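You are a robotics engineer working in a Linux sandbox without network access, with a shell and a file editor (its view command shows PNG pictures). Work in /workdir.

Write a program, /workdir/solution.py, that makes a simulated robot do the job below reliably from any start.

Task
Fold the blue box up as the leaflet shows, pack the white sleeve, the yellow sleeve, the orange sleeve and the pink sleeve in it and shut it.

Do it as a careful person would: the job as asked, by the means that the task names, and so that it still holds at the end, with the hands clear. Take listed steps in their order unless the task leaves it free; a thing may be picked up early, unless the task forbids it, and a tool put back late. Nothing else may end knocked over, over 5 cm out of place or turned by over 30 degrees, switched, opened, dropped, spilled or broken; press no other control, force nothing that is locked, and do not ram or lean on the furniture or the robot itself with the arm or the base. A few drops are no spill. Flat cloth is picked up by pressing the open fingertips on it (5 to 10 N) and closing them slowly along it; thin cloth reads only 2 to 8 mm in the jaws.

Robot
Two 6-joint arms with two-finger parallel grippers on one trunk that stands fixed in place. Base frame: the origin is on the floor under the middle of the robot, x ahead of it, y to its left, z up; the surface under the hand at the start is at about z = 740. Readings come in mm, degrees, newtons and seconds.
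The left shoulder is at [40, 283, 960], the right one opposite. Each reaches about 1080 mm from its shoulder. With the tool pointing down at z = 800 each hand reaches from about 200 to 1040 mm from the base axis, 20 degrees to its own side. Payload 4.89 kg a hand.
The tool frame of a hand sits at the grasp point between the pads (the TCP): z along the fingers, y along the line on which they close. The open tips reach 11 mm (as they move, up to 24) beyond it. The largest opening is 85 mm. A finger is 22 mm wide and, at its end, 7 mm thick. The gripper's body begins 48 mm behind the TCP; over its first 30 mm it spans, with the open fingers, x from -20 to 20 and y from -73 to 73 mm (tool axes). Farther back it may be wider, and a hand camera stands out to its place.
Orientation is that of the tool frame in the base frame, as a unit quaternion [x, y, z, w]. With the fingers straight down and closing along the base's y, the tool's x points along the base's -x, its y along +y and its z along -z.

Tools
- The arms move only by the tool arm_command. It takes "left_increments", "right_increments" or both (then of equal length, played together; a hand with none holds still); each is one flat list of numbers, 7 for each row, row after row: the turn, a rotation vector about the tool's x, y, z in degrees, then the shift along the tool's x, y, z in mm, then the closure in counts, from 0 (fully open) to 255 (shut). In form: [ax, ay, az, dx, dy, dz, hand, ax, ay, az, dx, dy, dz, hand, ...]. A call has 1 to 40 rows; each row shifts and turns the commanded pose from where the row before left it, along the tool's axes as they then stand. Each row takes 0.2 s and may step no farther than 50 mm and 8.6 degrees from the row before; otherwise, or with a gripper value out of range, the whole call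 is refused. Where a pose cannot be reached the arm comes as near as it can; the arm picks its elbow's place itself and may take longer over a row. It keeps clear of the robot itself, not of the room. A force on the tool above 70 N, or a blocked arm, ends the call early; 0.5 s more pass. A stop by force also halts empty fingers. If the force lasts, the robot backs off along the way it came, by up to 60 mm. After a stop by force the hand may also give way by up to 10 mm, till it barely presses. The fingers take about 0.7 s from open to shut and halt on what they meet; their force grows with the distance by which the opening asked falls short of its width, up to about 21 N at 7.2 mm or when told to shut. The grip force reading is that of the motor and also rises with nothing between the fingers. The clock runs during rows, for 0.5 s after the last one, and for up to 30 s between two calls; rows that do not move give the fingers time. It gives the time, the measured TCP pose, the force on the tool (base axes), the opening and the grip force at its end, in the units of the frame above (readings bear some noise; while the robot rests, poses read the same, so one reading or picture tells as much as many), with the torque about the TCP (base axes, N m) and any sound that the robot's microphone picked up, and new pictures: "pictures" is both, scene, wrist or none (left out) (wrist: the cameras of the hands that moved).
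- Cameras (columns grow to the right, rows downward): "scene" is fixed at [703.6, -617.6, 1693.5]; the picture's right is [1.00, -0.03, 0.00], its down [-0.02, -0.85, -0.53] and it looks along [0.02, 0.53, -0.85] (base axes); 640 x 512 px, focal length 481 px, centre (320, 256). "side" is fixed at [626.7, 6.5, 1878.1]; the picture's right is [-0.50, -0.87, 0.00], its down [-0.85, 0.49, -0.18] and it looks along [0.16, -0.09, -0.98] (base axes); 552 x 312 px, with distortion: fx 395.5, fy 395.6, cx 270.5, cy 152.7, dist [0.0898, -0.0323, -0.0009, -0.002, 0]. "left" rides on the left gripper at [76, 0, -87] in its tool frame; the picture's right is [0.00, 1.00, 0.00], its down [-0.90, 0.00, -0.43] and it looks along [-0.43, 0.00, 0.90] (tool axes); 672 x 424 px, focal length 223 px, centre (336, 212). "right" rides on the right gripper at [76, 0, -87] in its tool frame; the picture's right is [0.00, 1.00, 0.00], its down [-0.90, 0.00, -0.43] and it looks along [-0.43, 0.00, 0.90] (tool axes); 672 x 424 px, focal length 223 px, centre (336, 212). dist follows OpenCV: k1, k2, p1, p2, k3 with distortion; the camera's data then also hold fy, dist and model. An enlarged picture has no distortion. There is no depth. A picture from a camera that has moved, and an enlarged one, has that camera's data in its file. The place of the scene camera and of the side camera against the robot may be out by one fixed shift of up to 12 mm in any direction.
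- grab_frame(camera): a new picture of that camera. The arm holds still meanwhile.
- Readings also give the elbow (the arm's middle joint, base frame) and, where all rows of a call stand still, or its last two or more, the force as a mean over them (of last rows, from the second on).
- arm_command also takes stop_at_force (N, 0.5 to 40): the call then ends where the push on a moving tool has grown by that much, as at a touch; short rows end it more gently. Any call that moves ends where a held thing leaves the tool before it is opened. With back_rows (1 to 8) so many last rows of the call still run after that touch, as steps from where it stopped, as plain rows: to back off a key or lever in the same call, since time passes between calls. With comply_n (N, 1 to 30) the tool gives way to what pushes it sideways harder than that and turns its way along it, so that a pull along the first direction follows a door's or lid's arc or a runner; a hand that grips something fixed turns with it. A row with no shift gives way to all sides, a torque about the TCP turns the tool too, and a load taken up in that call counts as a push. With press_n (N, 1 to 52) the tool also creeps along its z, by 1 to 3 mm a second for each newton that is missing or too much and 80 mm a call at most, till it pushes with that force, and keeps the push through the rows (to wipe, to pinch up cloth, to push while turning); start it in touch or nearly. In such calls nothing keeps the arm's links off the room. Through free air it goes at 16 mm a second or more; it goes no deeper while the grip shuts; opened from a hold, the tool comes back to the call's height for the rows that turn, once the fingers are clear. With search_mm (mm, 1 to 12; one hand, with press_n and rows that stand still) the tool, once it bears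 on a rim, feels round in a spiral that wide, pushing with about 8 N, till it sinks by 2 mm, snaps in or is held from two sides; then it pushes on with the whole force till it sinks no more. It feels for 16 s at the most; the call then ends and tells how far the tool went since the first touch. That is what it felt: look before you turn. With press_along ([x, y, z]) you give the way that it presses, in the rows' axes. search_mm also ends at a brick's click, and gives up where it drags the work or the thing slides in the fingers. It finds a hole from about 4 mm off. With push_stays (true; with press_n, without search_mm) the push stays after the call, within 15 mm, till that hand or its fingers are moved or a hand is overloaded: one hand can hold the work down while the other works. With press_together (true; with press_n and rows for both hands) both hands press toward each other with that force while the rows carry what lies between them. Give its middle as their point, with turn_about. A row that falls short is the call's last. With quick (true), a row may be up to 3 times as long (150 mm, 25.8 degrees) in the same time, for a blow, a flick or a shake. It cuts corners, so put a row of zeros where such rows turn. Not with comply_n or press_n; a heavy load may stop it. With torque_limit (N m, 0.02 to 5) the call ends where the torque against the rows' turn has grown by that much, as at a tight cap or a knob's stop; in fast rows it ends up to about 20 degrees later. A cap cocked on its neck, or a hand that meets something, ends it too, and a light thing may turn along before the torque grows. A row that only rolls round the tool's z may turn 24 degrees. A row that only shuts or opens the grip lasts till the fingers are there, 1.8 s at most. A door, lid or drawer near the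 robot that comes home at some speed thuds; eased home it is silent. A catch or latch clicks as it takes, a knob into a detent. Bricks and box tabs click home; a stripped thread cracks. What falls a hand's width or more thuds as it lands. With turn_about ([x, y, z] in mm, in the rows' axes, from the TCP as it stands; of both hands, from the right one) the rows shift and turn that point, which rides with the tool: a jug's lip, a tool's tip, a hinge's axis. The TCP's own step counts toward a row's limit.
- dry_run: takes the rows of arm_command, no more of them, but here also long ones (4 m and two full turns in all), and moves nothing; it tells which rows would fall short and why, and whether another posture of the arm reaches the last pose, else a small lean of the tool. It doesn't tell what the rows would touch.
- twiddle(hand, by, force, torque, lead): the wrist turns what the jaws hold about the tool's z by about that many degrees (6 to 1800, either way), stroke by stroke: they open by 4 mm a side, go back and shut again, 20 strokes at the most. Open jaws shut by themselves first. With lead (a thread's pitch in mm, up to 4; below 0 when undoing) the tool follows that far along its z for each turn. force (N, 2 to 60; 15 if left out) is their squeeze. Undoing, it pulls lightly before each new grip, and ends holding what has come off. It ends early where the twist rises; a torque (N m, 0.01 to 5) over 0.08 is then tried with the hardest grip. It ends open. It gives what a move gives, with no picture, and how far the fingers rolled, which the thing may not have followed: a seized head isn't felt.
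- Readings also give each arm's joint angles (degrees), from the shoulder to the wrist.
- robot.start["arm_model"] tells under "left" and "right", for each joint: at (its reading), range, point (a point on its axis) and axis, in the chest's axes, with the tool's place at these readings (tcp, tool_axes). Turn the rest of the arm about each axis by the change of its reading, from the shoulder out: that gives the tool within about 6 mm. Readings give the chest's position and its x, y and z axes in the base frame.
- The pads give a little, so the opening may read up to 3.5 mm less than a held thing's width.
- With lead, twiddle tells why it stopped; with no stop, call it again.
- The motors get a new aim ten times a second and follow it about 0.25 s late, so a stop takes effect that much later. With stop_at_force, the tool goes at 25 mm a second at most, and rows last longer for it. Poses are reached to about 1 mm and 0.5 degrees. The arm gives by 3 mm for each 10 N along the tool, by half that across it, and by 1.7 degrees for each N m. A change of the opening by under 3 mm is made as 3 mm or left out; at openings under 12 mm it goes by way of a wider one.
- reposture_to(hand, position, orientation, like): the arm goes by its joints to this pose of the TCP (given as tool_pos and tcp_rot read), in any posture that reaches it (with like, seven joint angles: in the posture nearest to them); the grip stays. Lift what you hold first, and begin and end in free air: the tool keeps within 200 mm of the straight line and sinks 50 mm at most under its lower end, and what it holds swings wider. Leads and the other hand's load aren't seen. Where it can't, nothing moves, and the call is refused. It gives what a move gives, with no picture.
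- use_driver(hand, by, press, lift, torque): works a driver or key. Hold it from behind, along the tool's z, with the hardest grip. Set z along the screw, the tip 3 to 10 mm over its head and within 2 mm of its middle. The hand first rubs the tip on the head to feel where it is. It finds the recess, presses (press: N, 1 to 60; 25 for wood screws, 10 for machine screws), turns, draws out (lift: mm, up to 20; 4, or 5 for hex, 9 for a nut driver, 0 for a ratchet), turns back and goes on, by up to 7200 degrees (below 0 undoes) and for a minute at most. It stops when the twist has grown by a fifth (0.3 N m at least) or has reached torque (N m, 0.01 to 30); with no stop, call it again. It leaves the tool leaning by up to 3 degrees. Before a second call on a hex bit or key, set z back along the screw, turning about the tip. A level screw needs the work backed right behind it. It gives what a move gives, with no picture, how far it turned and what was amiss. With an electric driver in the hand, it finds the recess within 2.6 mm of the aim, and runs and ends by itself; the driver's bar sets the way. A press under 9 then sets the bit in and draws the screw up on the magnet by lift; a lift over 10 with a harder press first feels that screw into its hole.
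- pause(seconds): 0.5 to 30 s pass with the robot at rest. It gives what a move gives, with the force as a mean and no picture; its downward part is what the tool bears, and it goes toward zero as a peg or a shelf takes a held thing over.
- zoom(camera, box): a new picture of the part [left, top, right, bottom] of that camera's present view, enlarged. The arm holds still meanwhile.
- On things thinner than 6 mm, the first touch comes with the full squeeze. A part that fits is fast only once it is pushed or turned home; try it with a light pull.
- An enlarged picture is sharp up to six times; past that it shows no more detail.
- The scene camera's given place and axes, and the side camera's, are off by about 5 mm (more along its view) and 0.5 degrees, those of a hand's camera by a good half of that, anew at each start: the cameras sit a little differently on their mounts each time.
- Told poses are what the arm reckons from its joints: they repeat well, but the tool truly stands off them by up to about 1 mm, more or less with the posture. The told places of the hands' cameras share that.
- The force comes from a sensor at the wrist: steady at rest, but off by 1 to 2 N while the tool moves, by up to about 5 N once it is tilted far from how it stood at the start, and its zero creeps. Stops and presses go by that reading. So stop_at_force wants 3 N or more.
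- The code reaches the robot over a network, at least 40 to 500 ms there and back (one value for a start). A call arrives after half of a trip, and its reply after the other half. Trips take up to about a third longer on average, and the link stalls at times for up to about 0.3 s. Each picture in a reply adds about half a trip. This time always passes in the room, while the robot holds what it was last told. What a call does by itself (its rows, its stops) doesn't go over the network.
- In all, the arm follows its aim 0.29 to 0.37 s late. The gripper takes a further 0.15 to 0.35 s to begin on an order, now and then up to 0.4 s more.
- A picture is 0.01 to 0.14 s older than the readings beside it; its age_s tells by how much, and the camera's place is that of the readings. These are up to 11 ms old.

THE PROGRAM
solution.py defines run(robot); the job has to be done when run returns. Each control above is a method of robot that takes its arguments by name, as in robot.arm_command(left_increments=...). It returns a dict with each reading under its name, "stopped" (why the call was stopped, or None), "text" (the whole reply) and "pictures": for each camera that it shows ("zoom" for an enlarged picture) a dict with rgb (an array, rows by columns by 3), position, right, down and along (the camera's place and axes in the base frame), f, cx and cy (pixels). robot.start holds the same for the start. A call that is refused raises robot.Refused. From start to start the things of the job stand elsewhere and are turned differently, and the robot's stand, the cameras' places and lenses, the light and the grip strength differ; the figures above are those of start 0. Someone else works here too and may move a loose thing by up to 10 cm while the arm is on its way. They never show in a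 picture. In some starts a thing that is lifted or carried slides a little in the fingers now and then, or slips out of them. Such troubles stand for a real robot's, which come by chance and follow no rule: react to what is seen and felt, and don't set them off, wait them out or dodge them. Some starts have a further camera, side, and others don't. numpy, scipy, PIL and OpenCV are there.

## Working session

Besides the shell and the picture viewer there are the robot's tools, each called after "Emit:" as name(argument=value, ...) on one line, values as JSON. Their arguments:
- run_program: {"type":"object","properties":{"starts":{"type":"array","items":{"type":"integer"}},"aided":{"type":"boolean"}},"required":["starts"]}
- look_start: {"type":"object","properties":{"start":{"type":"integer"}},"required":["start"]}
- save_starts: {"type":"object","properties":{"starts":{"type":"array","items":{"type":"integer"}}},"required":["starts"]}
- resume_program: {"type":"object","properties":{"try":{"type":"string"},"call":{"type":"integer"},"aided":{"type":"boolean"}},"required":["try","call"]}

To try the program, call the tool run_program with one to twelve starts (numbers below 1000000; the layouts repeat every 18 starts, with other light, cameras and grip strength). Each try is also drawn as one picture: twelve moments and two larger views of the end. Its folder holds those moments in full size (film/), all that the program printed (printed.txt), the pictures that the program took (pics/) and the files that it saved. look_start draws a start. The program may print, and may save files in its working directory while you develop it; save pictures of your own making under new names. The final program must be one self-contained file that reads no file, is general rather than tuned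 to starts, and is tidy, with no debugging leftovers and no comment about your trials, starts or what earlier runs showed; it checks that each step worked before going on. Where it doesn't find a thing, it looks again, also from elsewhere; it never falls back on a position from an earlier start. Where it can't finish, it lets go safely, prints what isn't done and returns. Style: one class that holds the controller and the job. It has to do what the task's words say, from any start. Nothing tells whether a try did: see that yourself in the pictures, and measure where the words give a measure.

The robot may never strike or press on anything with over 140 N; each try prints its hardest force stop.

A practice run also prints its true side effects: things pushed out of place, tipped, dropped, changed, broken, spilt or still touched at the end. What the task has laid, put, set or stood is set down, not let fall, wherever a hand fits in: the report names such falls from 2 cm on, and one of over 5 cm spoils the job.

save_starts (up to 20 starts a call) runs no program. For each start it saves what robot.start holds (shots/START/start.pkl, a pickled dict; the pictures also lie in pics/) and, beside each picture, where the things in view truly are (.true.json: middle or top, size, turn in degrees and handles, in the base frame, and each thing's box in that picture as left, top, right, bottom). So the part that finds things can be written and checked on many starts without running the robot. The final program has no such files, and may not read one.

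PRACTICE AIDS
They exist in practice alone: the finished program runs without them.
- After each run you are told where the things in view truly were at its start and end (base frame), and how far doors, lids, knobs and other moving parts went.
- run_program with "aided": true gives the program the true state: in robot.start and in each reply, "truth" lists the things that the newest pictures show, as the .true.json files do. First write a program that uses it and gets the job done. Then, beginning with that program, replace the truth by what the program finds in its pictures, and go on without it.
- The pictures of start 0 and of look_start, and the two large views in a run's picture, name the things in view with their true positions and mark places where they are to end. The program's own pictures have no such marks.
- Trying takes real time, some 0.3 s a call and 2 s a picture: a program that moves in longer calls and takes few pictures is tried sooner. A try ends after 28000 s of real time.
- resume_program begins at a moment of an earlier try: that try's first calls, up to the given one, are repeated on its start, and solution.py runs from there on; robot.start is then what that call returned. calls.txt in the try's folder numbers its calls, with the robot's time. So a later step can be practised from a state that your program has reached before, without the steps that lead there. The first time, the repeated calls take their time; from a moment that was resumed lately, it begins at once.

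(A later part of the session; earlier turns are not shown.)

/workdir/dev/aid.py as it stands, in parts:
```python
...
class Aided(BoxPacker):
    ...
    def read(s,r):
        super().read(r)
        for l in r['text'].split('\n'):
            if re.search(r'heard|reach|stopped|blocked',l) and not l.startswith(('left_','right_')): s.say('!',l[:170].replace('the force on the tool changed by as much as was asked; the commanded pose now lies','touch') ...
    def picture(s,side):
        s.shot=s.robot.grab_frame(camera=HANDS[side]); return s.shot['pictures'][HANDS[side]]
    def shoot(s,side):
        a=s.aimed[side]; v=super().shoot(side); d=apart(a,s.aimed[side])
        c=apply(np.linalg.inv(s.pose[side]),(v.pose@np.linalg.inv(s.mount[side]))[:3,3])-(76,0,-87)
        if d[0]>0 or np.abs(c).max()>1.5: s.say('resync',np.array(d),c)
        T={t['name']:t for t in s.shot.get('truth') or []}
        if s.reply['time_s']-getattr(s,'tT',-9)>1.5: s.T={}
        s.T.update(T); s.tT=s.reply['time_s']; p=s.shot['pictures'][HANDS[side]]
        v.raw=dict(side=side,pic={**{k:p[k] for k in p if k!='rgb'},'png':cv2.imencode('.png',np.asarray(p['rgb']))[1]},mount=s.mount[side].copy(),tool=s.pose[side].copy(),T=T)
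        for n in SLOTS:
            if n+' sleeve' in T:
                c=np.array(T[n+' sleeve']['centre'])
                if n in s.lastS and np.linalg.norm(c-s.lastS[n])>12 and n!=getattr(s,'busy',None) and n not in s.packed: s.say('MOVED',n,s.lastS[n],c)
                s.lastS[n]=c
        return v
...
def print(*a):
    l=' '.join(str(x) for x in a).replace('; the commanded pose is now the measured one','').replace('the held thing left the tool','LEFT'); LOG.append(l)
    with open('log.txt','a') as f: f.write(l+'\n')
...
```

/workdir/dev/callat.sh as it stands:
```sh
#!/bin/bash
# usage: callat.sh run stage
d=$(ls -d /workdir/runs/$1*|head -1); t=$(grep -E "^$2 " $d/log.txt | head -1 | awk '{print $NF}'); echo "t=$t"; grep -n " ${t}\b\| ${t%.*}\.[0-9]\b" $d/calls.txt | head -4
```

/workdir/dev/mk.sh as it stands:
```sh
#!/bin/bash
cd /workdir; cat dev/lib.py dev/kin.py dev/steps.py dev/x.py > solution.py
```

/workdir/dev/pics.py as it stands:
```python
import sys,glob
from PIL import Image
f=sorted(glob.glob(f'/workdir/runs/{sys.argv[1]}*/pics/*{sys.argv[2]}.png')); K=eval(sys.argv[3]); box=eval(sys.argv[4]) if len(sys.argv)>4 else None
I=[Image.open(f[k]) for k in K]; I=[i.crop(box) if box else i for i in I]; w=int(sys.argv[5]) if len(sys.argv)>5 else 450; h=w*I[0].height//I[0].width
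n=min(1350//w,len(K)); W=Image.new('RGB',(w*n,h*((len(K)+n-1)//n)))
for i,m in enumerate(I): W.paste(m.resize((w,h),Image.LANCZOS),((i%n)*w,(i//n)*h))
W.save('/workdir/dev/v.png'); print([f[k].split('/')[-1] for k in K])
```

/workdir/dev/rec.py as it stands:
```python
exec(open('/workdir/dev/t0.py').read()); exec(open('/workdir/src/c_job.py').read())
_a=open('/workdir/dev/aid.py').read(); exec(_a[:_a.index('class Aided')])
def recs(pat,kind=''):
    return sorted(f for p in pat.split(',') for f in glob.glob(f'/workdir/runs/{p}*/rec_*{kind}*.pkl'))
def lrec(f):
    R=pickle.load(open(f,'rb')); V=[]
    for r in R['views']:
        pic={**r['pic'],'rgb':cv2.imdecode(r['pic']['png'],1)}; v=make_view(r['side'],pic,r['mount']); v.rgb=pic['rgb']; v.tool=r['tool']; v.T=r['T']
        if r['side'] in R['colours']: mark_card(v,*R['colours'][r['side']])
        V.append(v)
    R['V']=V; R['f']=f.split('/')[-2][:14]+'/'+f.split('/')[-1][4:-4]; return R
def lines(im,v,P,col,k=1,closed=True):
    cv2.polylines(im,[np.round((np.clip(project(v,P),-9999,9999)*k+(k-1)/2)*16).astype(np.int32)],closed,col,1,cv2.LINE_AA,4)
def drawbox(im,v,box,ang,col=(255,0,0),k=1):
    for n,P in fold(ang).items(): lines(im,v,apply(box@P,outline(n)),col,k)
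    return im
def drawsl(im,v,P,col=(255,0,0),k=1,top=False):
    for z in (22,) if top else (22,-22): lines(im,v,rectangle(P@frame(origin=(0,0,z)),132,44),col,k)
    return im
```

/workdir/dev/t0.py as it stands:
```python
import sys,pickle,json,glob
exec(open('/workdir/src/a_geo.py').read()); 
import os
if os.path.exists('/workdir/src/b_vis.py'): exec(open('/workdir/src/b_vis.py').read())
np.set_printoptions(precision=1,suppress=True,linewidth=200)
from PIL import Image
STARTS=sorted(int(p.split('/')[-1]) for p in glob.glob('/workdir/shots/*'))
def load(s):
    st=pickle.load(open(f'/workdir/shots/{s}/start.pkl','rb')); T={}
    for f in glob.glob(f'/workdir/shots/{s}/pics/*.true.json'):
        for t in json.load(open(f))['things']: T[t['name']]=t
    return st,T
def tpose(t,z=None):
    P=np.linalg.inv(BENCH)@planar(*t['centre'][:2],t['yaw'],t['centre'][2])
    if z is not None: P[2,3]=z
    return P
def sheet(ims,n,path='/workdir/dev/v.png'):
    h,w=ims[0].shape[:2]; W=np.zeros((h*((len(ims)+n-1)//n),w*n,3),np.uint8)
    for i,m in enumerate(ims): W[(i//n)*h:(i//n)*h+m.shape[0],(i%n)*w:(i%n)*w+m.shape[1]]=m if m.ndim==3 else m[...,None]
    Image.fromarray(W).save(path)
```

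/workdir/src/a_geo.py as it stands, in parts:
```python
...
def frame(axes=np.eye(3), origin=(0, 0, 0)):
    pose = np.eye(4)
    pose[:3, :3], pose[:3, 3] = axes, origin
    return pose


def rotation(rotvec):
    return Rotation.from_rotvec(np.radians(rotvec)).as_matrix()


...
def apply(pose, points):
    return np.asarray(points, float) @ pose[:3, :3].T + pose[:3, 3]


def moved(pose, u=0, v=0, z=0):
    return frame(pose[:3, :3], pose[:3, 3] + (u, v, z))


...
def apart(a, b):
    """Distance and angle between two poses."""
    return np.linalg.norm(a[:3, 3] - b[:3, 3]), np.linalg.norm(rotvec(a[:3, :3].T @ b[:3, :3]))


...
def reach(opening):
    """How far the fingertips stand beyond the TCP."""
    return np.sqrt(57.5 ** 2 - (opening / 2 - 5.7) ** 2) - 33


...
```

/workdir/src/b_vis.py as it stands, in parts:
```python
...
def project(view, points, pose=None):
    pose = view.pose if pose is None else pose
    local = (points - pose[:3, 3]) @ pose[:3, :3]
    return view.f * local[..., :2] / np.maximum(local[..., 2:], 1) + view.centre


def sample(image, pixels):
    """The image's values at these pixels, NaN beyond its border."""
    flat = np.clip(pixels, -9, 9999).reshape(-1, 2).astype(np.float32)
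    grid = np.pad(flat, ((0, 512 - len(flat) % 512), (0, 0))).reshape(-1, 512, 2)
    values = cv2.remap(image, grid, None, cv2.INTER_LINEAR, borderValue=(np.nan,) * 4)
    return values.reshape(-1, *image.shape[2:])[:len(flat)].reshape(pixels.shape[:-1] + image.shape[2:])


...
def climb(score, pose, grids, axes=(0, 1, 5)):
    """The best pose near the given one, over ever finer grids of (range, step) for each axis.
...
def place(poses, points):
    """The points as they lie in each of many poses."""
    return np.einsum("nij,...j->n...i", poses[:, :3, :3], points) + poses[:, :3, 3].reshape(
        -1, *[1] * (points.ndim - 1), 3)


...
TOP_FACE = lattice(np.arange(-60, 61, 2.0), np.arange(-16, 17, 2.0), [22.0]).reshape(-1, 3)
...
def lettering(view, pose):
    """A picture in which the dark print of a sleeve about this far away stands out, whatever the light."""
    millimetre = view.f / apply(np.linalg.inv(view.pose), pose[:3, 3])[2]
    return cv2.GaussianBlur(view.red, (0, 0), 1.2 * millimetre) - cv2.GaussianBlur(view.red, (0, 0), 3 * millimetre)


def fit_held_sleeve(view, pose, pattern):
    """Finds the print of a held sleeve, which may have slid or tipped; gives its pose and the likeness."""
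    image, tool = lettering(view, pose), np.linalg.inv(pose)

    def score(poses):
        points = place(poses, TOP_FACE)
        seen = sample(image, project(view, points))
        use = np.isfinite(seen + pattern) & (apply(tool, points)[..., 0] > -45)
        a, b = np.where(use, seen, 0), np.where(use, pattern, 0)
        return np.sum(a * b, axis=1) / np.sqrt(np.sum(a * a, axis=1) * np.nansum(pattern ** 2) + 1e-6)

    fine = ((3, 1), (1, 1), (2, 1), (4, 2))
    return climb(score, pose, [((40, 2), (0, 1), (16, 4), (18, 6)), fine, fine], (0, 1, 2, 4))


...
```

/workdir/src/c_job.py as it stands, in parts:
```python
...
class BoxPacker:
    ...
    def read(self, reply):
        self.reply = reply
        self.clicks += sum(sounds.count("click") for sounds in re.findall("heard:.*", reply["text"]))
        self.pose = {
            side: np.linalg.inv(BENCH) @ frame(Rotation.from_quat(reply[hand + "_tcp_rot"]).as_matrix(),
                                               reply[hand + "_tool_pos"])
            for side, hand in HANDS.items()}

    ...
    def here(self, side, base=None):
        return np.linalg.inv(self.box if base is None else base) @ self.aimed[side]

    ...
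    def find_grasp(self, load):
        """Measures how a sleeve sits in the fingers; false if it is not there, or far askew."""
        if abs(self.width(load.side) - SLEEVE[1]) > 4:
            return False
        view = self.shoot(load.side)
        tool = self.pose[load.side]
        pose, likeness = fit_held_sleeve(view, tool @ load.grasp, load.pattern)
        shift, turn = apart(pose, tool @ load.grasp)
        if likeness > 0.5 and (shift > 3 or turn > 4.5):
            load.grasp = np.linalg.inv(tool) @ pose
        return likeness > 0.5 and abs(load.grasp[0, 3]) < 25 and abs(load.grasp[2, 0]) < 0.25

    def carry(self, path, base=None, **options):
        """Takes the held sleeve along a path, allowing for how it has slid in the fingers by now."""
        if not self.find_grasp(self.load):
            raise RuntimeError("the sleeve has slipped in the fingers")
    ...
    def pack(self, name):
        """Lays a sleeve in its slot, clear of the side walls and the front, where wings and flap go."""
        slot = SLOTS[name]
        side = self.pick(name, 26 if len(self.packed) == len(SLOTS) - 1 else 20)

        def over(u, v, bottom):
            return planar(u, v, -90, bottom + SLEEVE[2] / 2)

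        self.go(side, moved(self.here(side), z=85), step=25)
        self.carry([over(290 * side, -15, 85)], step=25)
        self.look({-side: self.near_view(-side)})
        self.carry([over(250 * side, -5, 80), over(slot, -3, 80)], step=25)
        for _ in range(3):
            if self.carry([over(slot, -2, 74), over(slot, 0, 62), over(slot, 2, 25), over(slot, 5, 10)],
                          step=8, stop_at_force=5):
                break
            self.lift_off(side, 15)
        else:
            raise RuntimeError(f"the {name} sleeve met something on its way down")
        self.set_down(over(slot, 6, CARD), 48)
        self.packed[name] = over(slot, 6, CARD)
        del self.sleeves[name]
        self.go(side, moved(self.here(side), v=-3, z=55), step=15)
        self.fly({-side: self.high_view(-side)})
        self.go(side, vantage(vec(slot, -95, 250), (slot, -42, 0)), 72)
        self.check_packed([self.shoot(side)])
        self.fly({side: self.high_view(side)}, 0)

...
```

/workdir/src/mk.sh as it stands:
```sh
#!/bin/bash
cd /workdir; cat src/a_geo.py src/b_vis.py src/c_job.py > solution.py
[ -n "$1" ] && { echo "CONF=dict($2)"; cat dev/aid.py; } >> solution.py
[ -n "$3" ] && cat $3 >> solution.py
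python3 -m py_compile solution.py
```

Emit:
resume_program(try="051_start14", call=316, aided=true)

```text
start 14: the program ran to its end; ended at 855 s after 144 calls; force stops 0; side effects: none; picture: runs/052_start14/film.png
truly, at the start (base frame, mm): blue box middle [587.0, -99.0, 741.0], turned -63.0 degrees; white sleeve middle [670.0, 238.0, 762.0], turned 2.0 degrees; blue box inside top [590.0, -97.0, 742.0], turned -63.0 degrees; yellow sleeve middle [552.0, 376.0, 762.0], turned -15.0 degrees; orange sleeve middle [554.0, -431.0, 762.0], turned -6.0 degrees; pink sleeve middle [580.0, -545.0, 762.0], turned -14.0 degrees; blue box left back ear middle [617.0, 81.0, 741.0], turned to 0.0 degrees (shut 90.0, open 0.0); blue box left lid wing middle [726.0, 116.0, 741.0], turned to 0.0 degrees (shut 90.0, open 0.0); blue box left inner wall middle [491.0, 89.0, 741.0], turned to 0.0 degrees (shut 90.0, open 0.0); blue box left wall top middle [506.0, 60.0, 741.0], turned to 0.0 degrees (shut 90.0, open 0.0); blue box left outer wall middle [521.0, 30.0, 741.0], turned to 0.0 degrees (shut 90.0, open 0.0); blue box back wall middle [684.0, -49.0, 741.0], turned to -0.0 degrees (shut 90.0, open 0.0); blue box lid middle [781.0, -1.0, 741.0], turned to -0.0 degrees (shut 90.0, open 0.0); blue box right inner wall middle [682.0, -287.0, 741.0], turned to 0.0 degrees (shut 90.0, open 0.0); blue box tuck flap middle [875.0, 47.0, 741.0], turned to -0.0 degrees (shut 90.0, open 0.0); blue box right front ear middle [557.0, -279.0, 741.0], turned to -0.0 degrees (shut 90.0, open 0.0)
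truly, at the end (base frame, mm): blue box middle [628.0, -2.0, 741.0], turned -91.0 degrees; white sleeve middle [634.0, 79.0, 764.0], turned 0.0 degrees; blue box inside top [632.0, -2.0, 742.0], turned -91.0 degrees; yellow sleeve middle [632.0, 35.0, 764.0], turned 1.0 degrees; orange sleeve middle [636.0, -9.0, 764.0], turned 1.0 degrees; pink sleeve middle [632.0, -72.0, 764.0], turned 0.0 degrees; blue box right wall top middle [626.0, -113.0, 803.0], turned to 89.7 degrees (shut 90.0, open 0.0); blue box left wall top middle [629.0, 109.0, 803.0], turned to 87.8 degrees (shut 90.0, open 0.0); blue box right lid wing middle [622.0, -107.0, 779.0], turned to 89.0 degrees (shut 90.0, open 0.0); blue box left lid wing middle [625.0, 104.0, 779.0], turned to 89.0 degrees (shut 90.0, open 0.0); blue box right outer wall middle [626.0, -115.0, 772.0], turned to 89.6 degrees (shut 90.0, open 0.0); blue box left outer wall middle [629.0, 112.0, 772.0], turned to 89.6 degrees (shut 90.0, open 0.0); blue box right inner wall middle [626.0, -110.0, 772.0], turned to 89.7 degrees (shut 90.0, open 0.0); blue box left inner wall middle [629.0, 106.0, 773.0], turned to 91.6 degrees (shut 90.0, open 0.0); blue box lid middle [627.0, -2.0, 803.0], turned to 88.9 degrees (shut 90.0, open 0.0); blue box tuck flap middle [551.0, -1.0, 774.0], turned to 90.7 degrees (shut 90.0, open 0.0)
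truly, parts that move: blue box left back ear turns from 90 (shut) to 0 (open) degrees: 0 at the start, 0 to 0 on the way, 0 at the end; blue box left lid wing turns from 90 (shut) to 0 (open) degrees: 0 at the start, -0.2 to 116.9 on the way, 89 at the end; blue box left inner wall turns from 90 (shut) to 0 (open) degrees: 0 at the start, 0 to 91.6 on the way, 91.6 at the end; blue box left wall top turns from 90 (shut) to 0 (open) degrees: 0 at the start, 0 to 89.2 on the way, 87.8 at the end; blue box left outer wall turns from 90 (shut) to 0 (open) degrees: 0 at the start, 0 to 89.9 on the way, 89.6 at the end; blue box back wall turns from 90 (shut) to 0 (open) degrees: -0 at the start, -0 to 91.2 on the way, 91.2 at the end; blue box lid turns from 90 (shut) to 0 (open) degrees: -0 at the start, -0 to 88.9 on the way, 88.9 at the end; blue box right inner wall turns from 90 (shut) to 0 (open) degrees: 0 at the start, 0 to 90.5 on the way, 89.7 at the end
DONE 854.5
```

```bash
cd /workdir && cut -c1-230 runs/052_start14/log.txt | uniq | sed -n 2,70p
```

```text
15 pack the orange sleeve 600.8
  [612] grasp none 35.6
  [619] MOVED orange [ 554. -431.  762.] [ 564. -353.  762.]
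  [619] refind orange 79 err [-1.1  1.8 -0.4] 
  [630] grasp True [-4.6  2.  22. ] 4 true [-1.4  0.1 19.2] 0 
  [634] grasp True [-0.3  1.  19.5] 0 true [-2.2 -0.  19.4] 0 
  [639] resync [1.2 0.3] [0.3 0.6 0.5]
  [639] box [ -1. 621.  -0.] err [1.  1.1 0.5] 
  [653] ! stopped in row 4 (right hand): touch on the row's line, as far along as the tool got
  [661] packed w [-69.   5.  -0.] [-65.   6.   0.] y [-9.  4. -0.] [-7.  5.  0.] o [51.  9. -0.] [54.  9.  0.]
16 make room for the last sleeve 664.5
  [686] packed w [-80.   5.   1.] [-77.   5.   1.] y [-35.   4.   1.] [-33.   3.   1.] o [8. 9. 1.] [11.  8.  1.]
17 pack the pink sleeve 689.1
  [694] resync [1.6 0.4] [ 0.2  1.1 -0.6]
  [706] grasp True [-7.3  2.  28.4] 10 true [-0.5  0.4 25.8] 0 BAD
  [713] box [  0. 621.  -0.] err [0.9 0.6 0.4] 
  [713] resync [1.4 0.3] [-0.2  1.  -0.6]
  [713] grasp True [-2.7  2.  27.9] 2 true [-0.4 -0.  26.2] 10 
  [718] grasp True [ 1.5  3.  25.2] -2 true [ 0.2  0.1 26.3] 2 
  [724] grasp True [-2.4  2.  28.3] 2 true [-0.5  0.2 26.3] 2 
  [727] ! stopped in row 3 (right hand): touch on the row's line, as far along as the tool got
  [734] packed w [-82.   5.   1.] [-81.   6.   1.] y [-37.   2.   1.] [-37.   4.   1.] o [5. 6. 2.] [7. 8. 1.] p [68.  3.  0.] [70.  5. -0.]
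18 bend the left wing 737.9
  [741] resync [1.4 0.5] [-0.9  0.   0.2]
  [741] box [  2. 621.   0.] err [-0.5  2.5 -0.1] 
  [762] resync [1.7 0.3] [0.5 0.3 0.5]
  [762] box [  3. 623.   1.] err [-0.7  2.4 -0.2] winL 61-1 
19 bend the right wing 762.2
  [766] box [  3. 623.   1.] err [-0.5  2.3 -0.2] 
  [788] resync [2.  0.2] [-0.9 -0.   0.1]
  [788] box [  3. 626.   0.] err [-0.5  2.4  0.1] winR 61-0 
20 bend the flap 787.9
  [817] box [  2. 628.  -1.] err [-0.8  2.6 -0.1] lid 3-5 flap 78+2 
21 shut the box 816.9
  [854] box [  2. 628.  -1.] err [-0.8  1.   0.1] lid 89-4 winL 89+1 winR 89+1 
DONE 854.5
```

View /workdir/runs/052_start14/film.png

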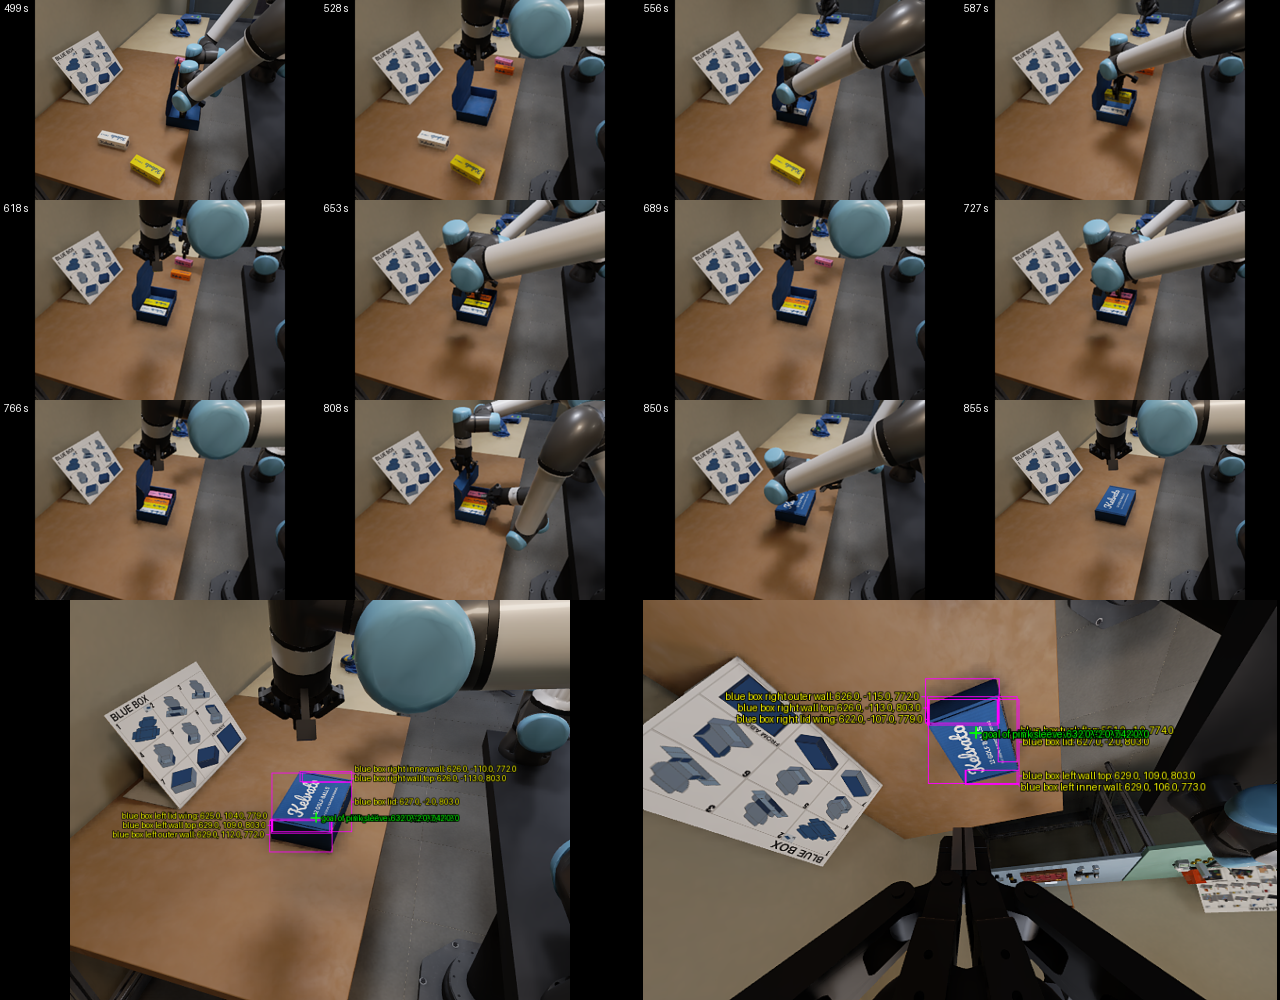

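```bash
cd /workdir && cp -r src src_052; src/mk.sh aid "fix=0"
```

```text
(no output)
```

```bash
cd /workdir && cat > dev/t3.py <<'E'
exec(open('/workdir/dev/rec.py').read())
I=[]
for f in recs('052','grip'):
    R=lrec(f); v=R['V'][0]; t=R['T'].get(R['name']+' sleeve'); L=R['load']; pat=L['pattern']
    g=frame(np.diag([1.0,-1,-1]),(0,0,reach(44)+(26 if R['name']=='pink' else 20)-22)); nominal=v.tool@g
    img=lettering(v,nominal); out=[]
    for p in (-8,-4,0,4,8,12):
        def score(poses):
            points=place(poses,TOP_FACE); seen=sample(img,project(v,points)); use=np.isfinite(seen+pat)&(apply(np.linalg.inv(nominal),points)[...,0]>-45)
            a,b=np.where(use,seen,0),np.where(use,pat,0); return np.sum(a*b,axis=1)/np.sqrt(np.sum(a*a,axis=1)*np.nansum(pat**2)+1e-6)
        X,q=climb(score,nominal@frame(rotation((0,p,0))),[((12,1),(3,1),(6,1))],(0,1,2)); D=np.linalg.inv(nominal)@X; out+=[f'{p}:{D[0,3]:.0f},{D[1,3]:.0f},{D[2,3]:.0f} {q:.3f}']
    print(R['f'][12:],*out,sep=' | ')
    n=lambda a:np.uint8(np.clip(np.nan_to_num(a).reshape(61,17).T*300+128,0,255))
    I.append(cv2.resize(np.vstack([n(pat),n(sample(img,project(v,apply(nominal,TOP_FACE))))]),None,fx=6,fy=6))
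sheet(I,3)
E
python3 dev/t3.py
```

```text
15_038_grip | -8:7,-2,5 0.793 | -4:4,-2,3 0.874 | 0:-1,-2,0 0.910 | 4:-4,-2,-1 0.872 | 8:-6,-2,-1 0.809 | 12:-10,-1,-3 0.740
15_039_grip | -8:8,-2,6 0.785 | -4:4,-2,3 0.861 | 0:0,-1,1 0.894 | 4:-4,-1,-2 0.879 | 8:-6,-1,-2 0.820 | 12:-8,-1,-1 0.758
17_044_grip | -8:7,-3,5 0.791 | -4:3,-3,1 0.879 | 0:0,-2,0 0.917 | 4:-4,-2,-3 0.901 | 8:-6,-2,-3 0.855 | 12:-9,-2,-3 0.790
17_046_grip | -8:7,-2,5 0.779 | -4:4,-2,3 0.865 | 0:-1,-2,-1 0.921 | 4:-3,-2,-1 0.904 | 8:-6,-2,-2 0.861 | 12:-9,-2,-2 0.792
17_047_grip | -8:7,-3,5 0.786 | -4:3,-3,1 0.886 | 0:-0,-3,0 0.918 | 4:-3,-2,-2 0.883 | 8:-6,-2,-3 0.837 | 12:-7,-2,-1 0.773
17_048_grip | -8:7,-2,3 0.767 | -4:3,-2,1 0.874 | 0:0,-2,0 0.924 | 4:-3,-2,-2 0.896 | 8:-6,-2,-3 0.851 | 12:-9,-2,-3 0.779
```

View /workdir/dev/v.png

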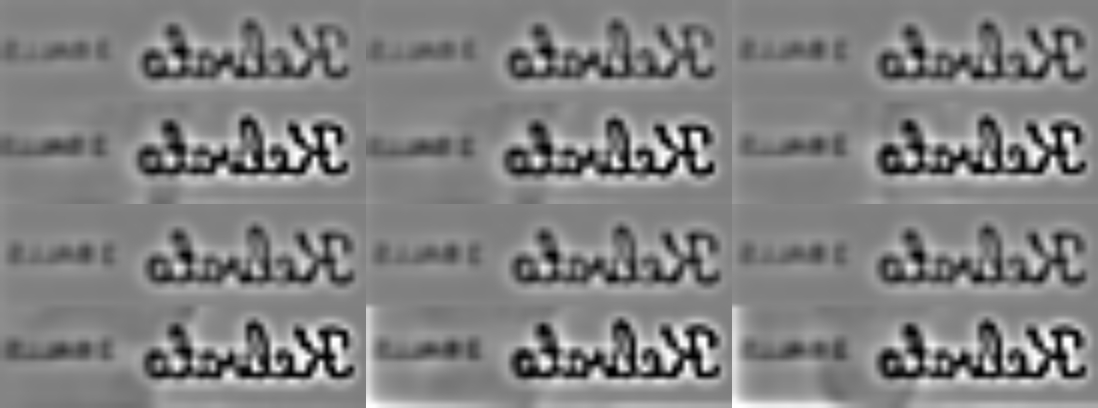

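```bash
cd /workdir && python3 - <<'E'
p='src/b_vis.py'; s=open(p).read()
def rep(a,b):
    global s
    assert s.count(a)==1,(s.count(a),a); s=s.replace(a,b)
rep("""    fine = ((3, 1), (1, 1), (2, 1), (4, 2))
    return climb(score, pose, [((40, 2), (0, 1), (16, 4), (18, 6)), fine, fine], (0, 1, 2, 4))
""","""    level, fine = ((3, 1), (4, 1), (3, 1), (0, 1)), ((5, 1), (1, 1), (3, 1), (6, 2))
    fit = climb(score, pose, [level, fine], (0, 1, 2, 4))
    if fit[1] < 0.82:
        wide = climb(score, pose, [((40, 2), (2, 2), (16, 2), (16, 4)), fine], (0, 1, 2, 4))
        fit = wide if wide[1] > fit[1] + 0.03 else fit
    return fit
""")
open(p,'w').write(s)
p='src/c_job.py'; s=open(p).read()
rep("""        shift, turn = apart(pose, tool @ load.grasp)
        if likeness > 0.5 and (shift > 3 or turn > 4.5):
            load.grasp = np.linalg.inv(tool) @ pose
""","""        grasp = np.linalg.inv(tool) @ pose
        grasp[1, 3] = 0
        shift, turn = apart(grasp, load.grasp)
        if likeness > 0.5 and (shift > 3 or turn > 4.5):
            load.grasp = grasp
""")
rep("moved(self.here(side), v=-3, z=55)","moved(self.here(side), z=55)")
open(p,'w').write(s)
p='dev/aid.py'; s=open(p).read()
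rep("if d[0]>0 or np.abs(c).max()>1.5:","if d[0]>3 or np.abs(c).max()>2:")
rep("""        for l in r['text'].split('\\n'):
            if re.search(r'heard|reach|stopped|blocked',l) and not l.startswith(('left_','right_')):""","""        for l in r['text'].split('\\n'):
            if re.search(r'heard|reach|stopped|blocked',l) and not l.startswith(('left_','right_')) and not('left the tool' in l and not getattr(s,'load',None)):""")
open(p,'w').write(s)
E
cat > dev/sum.py <<'E'
import sys,glob,re,numpy as np
for d in sorted(x for p in sys.argv[1].split(',') for x in glob.glob(f'/workdir/runs/{p}*')):
    try: L=open(d+'/log.txt').read().split('\n')
    except FileNotFoundError: L=open(d+'/printed.txt').read().split('\n')
    print('==',d.split('/')[-1]); st=''; E=[]; clicks=0
    for l in L:
        m=re.match(r'(\d+) \w',l)
        if m: st=m.group(1); continue
        m=re.search(r'err \[(.*?)\]',l)
        if m and ' box ' in l: E.append(np.abs(np.array(m.group(1).split(),float)))
        if 'click' in l and 'heard' in l and st in('10','11'): continue
        if 'touch on' in l and re.search(r'row [2-4] ',l) and st in('1','13','14','15','17'): continue
        if re.search(r'BAD|LOST|FAIL|MOVED|Could|Not done|DONE|Error|!|grasp|resync',l) or ('packed' in l and st=='17'): print(' ',st,re.sub(r'\s+',' ',l)[:int(sys.argv[2]) if len(sys.argv)>2 else 170])
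    if E: print('  box err max',np.max(E,0))
E
src/mk.sh aid "fix=0"
```

```text
(no output)
```

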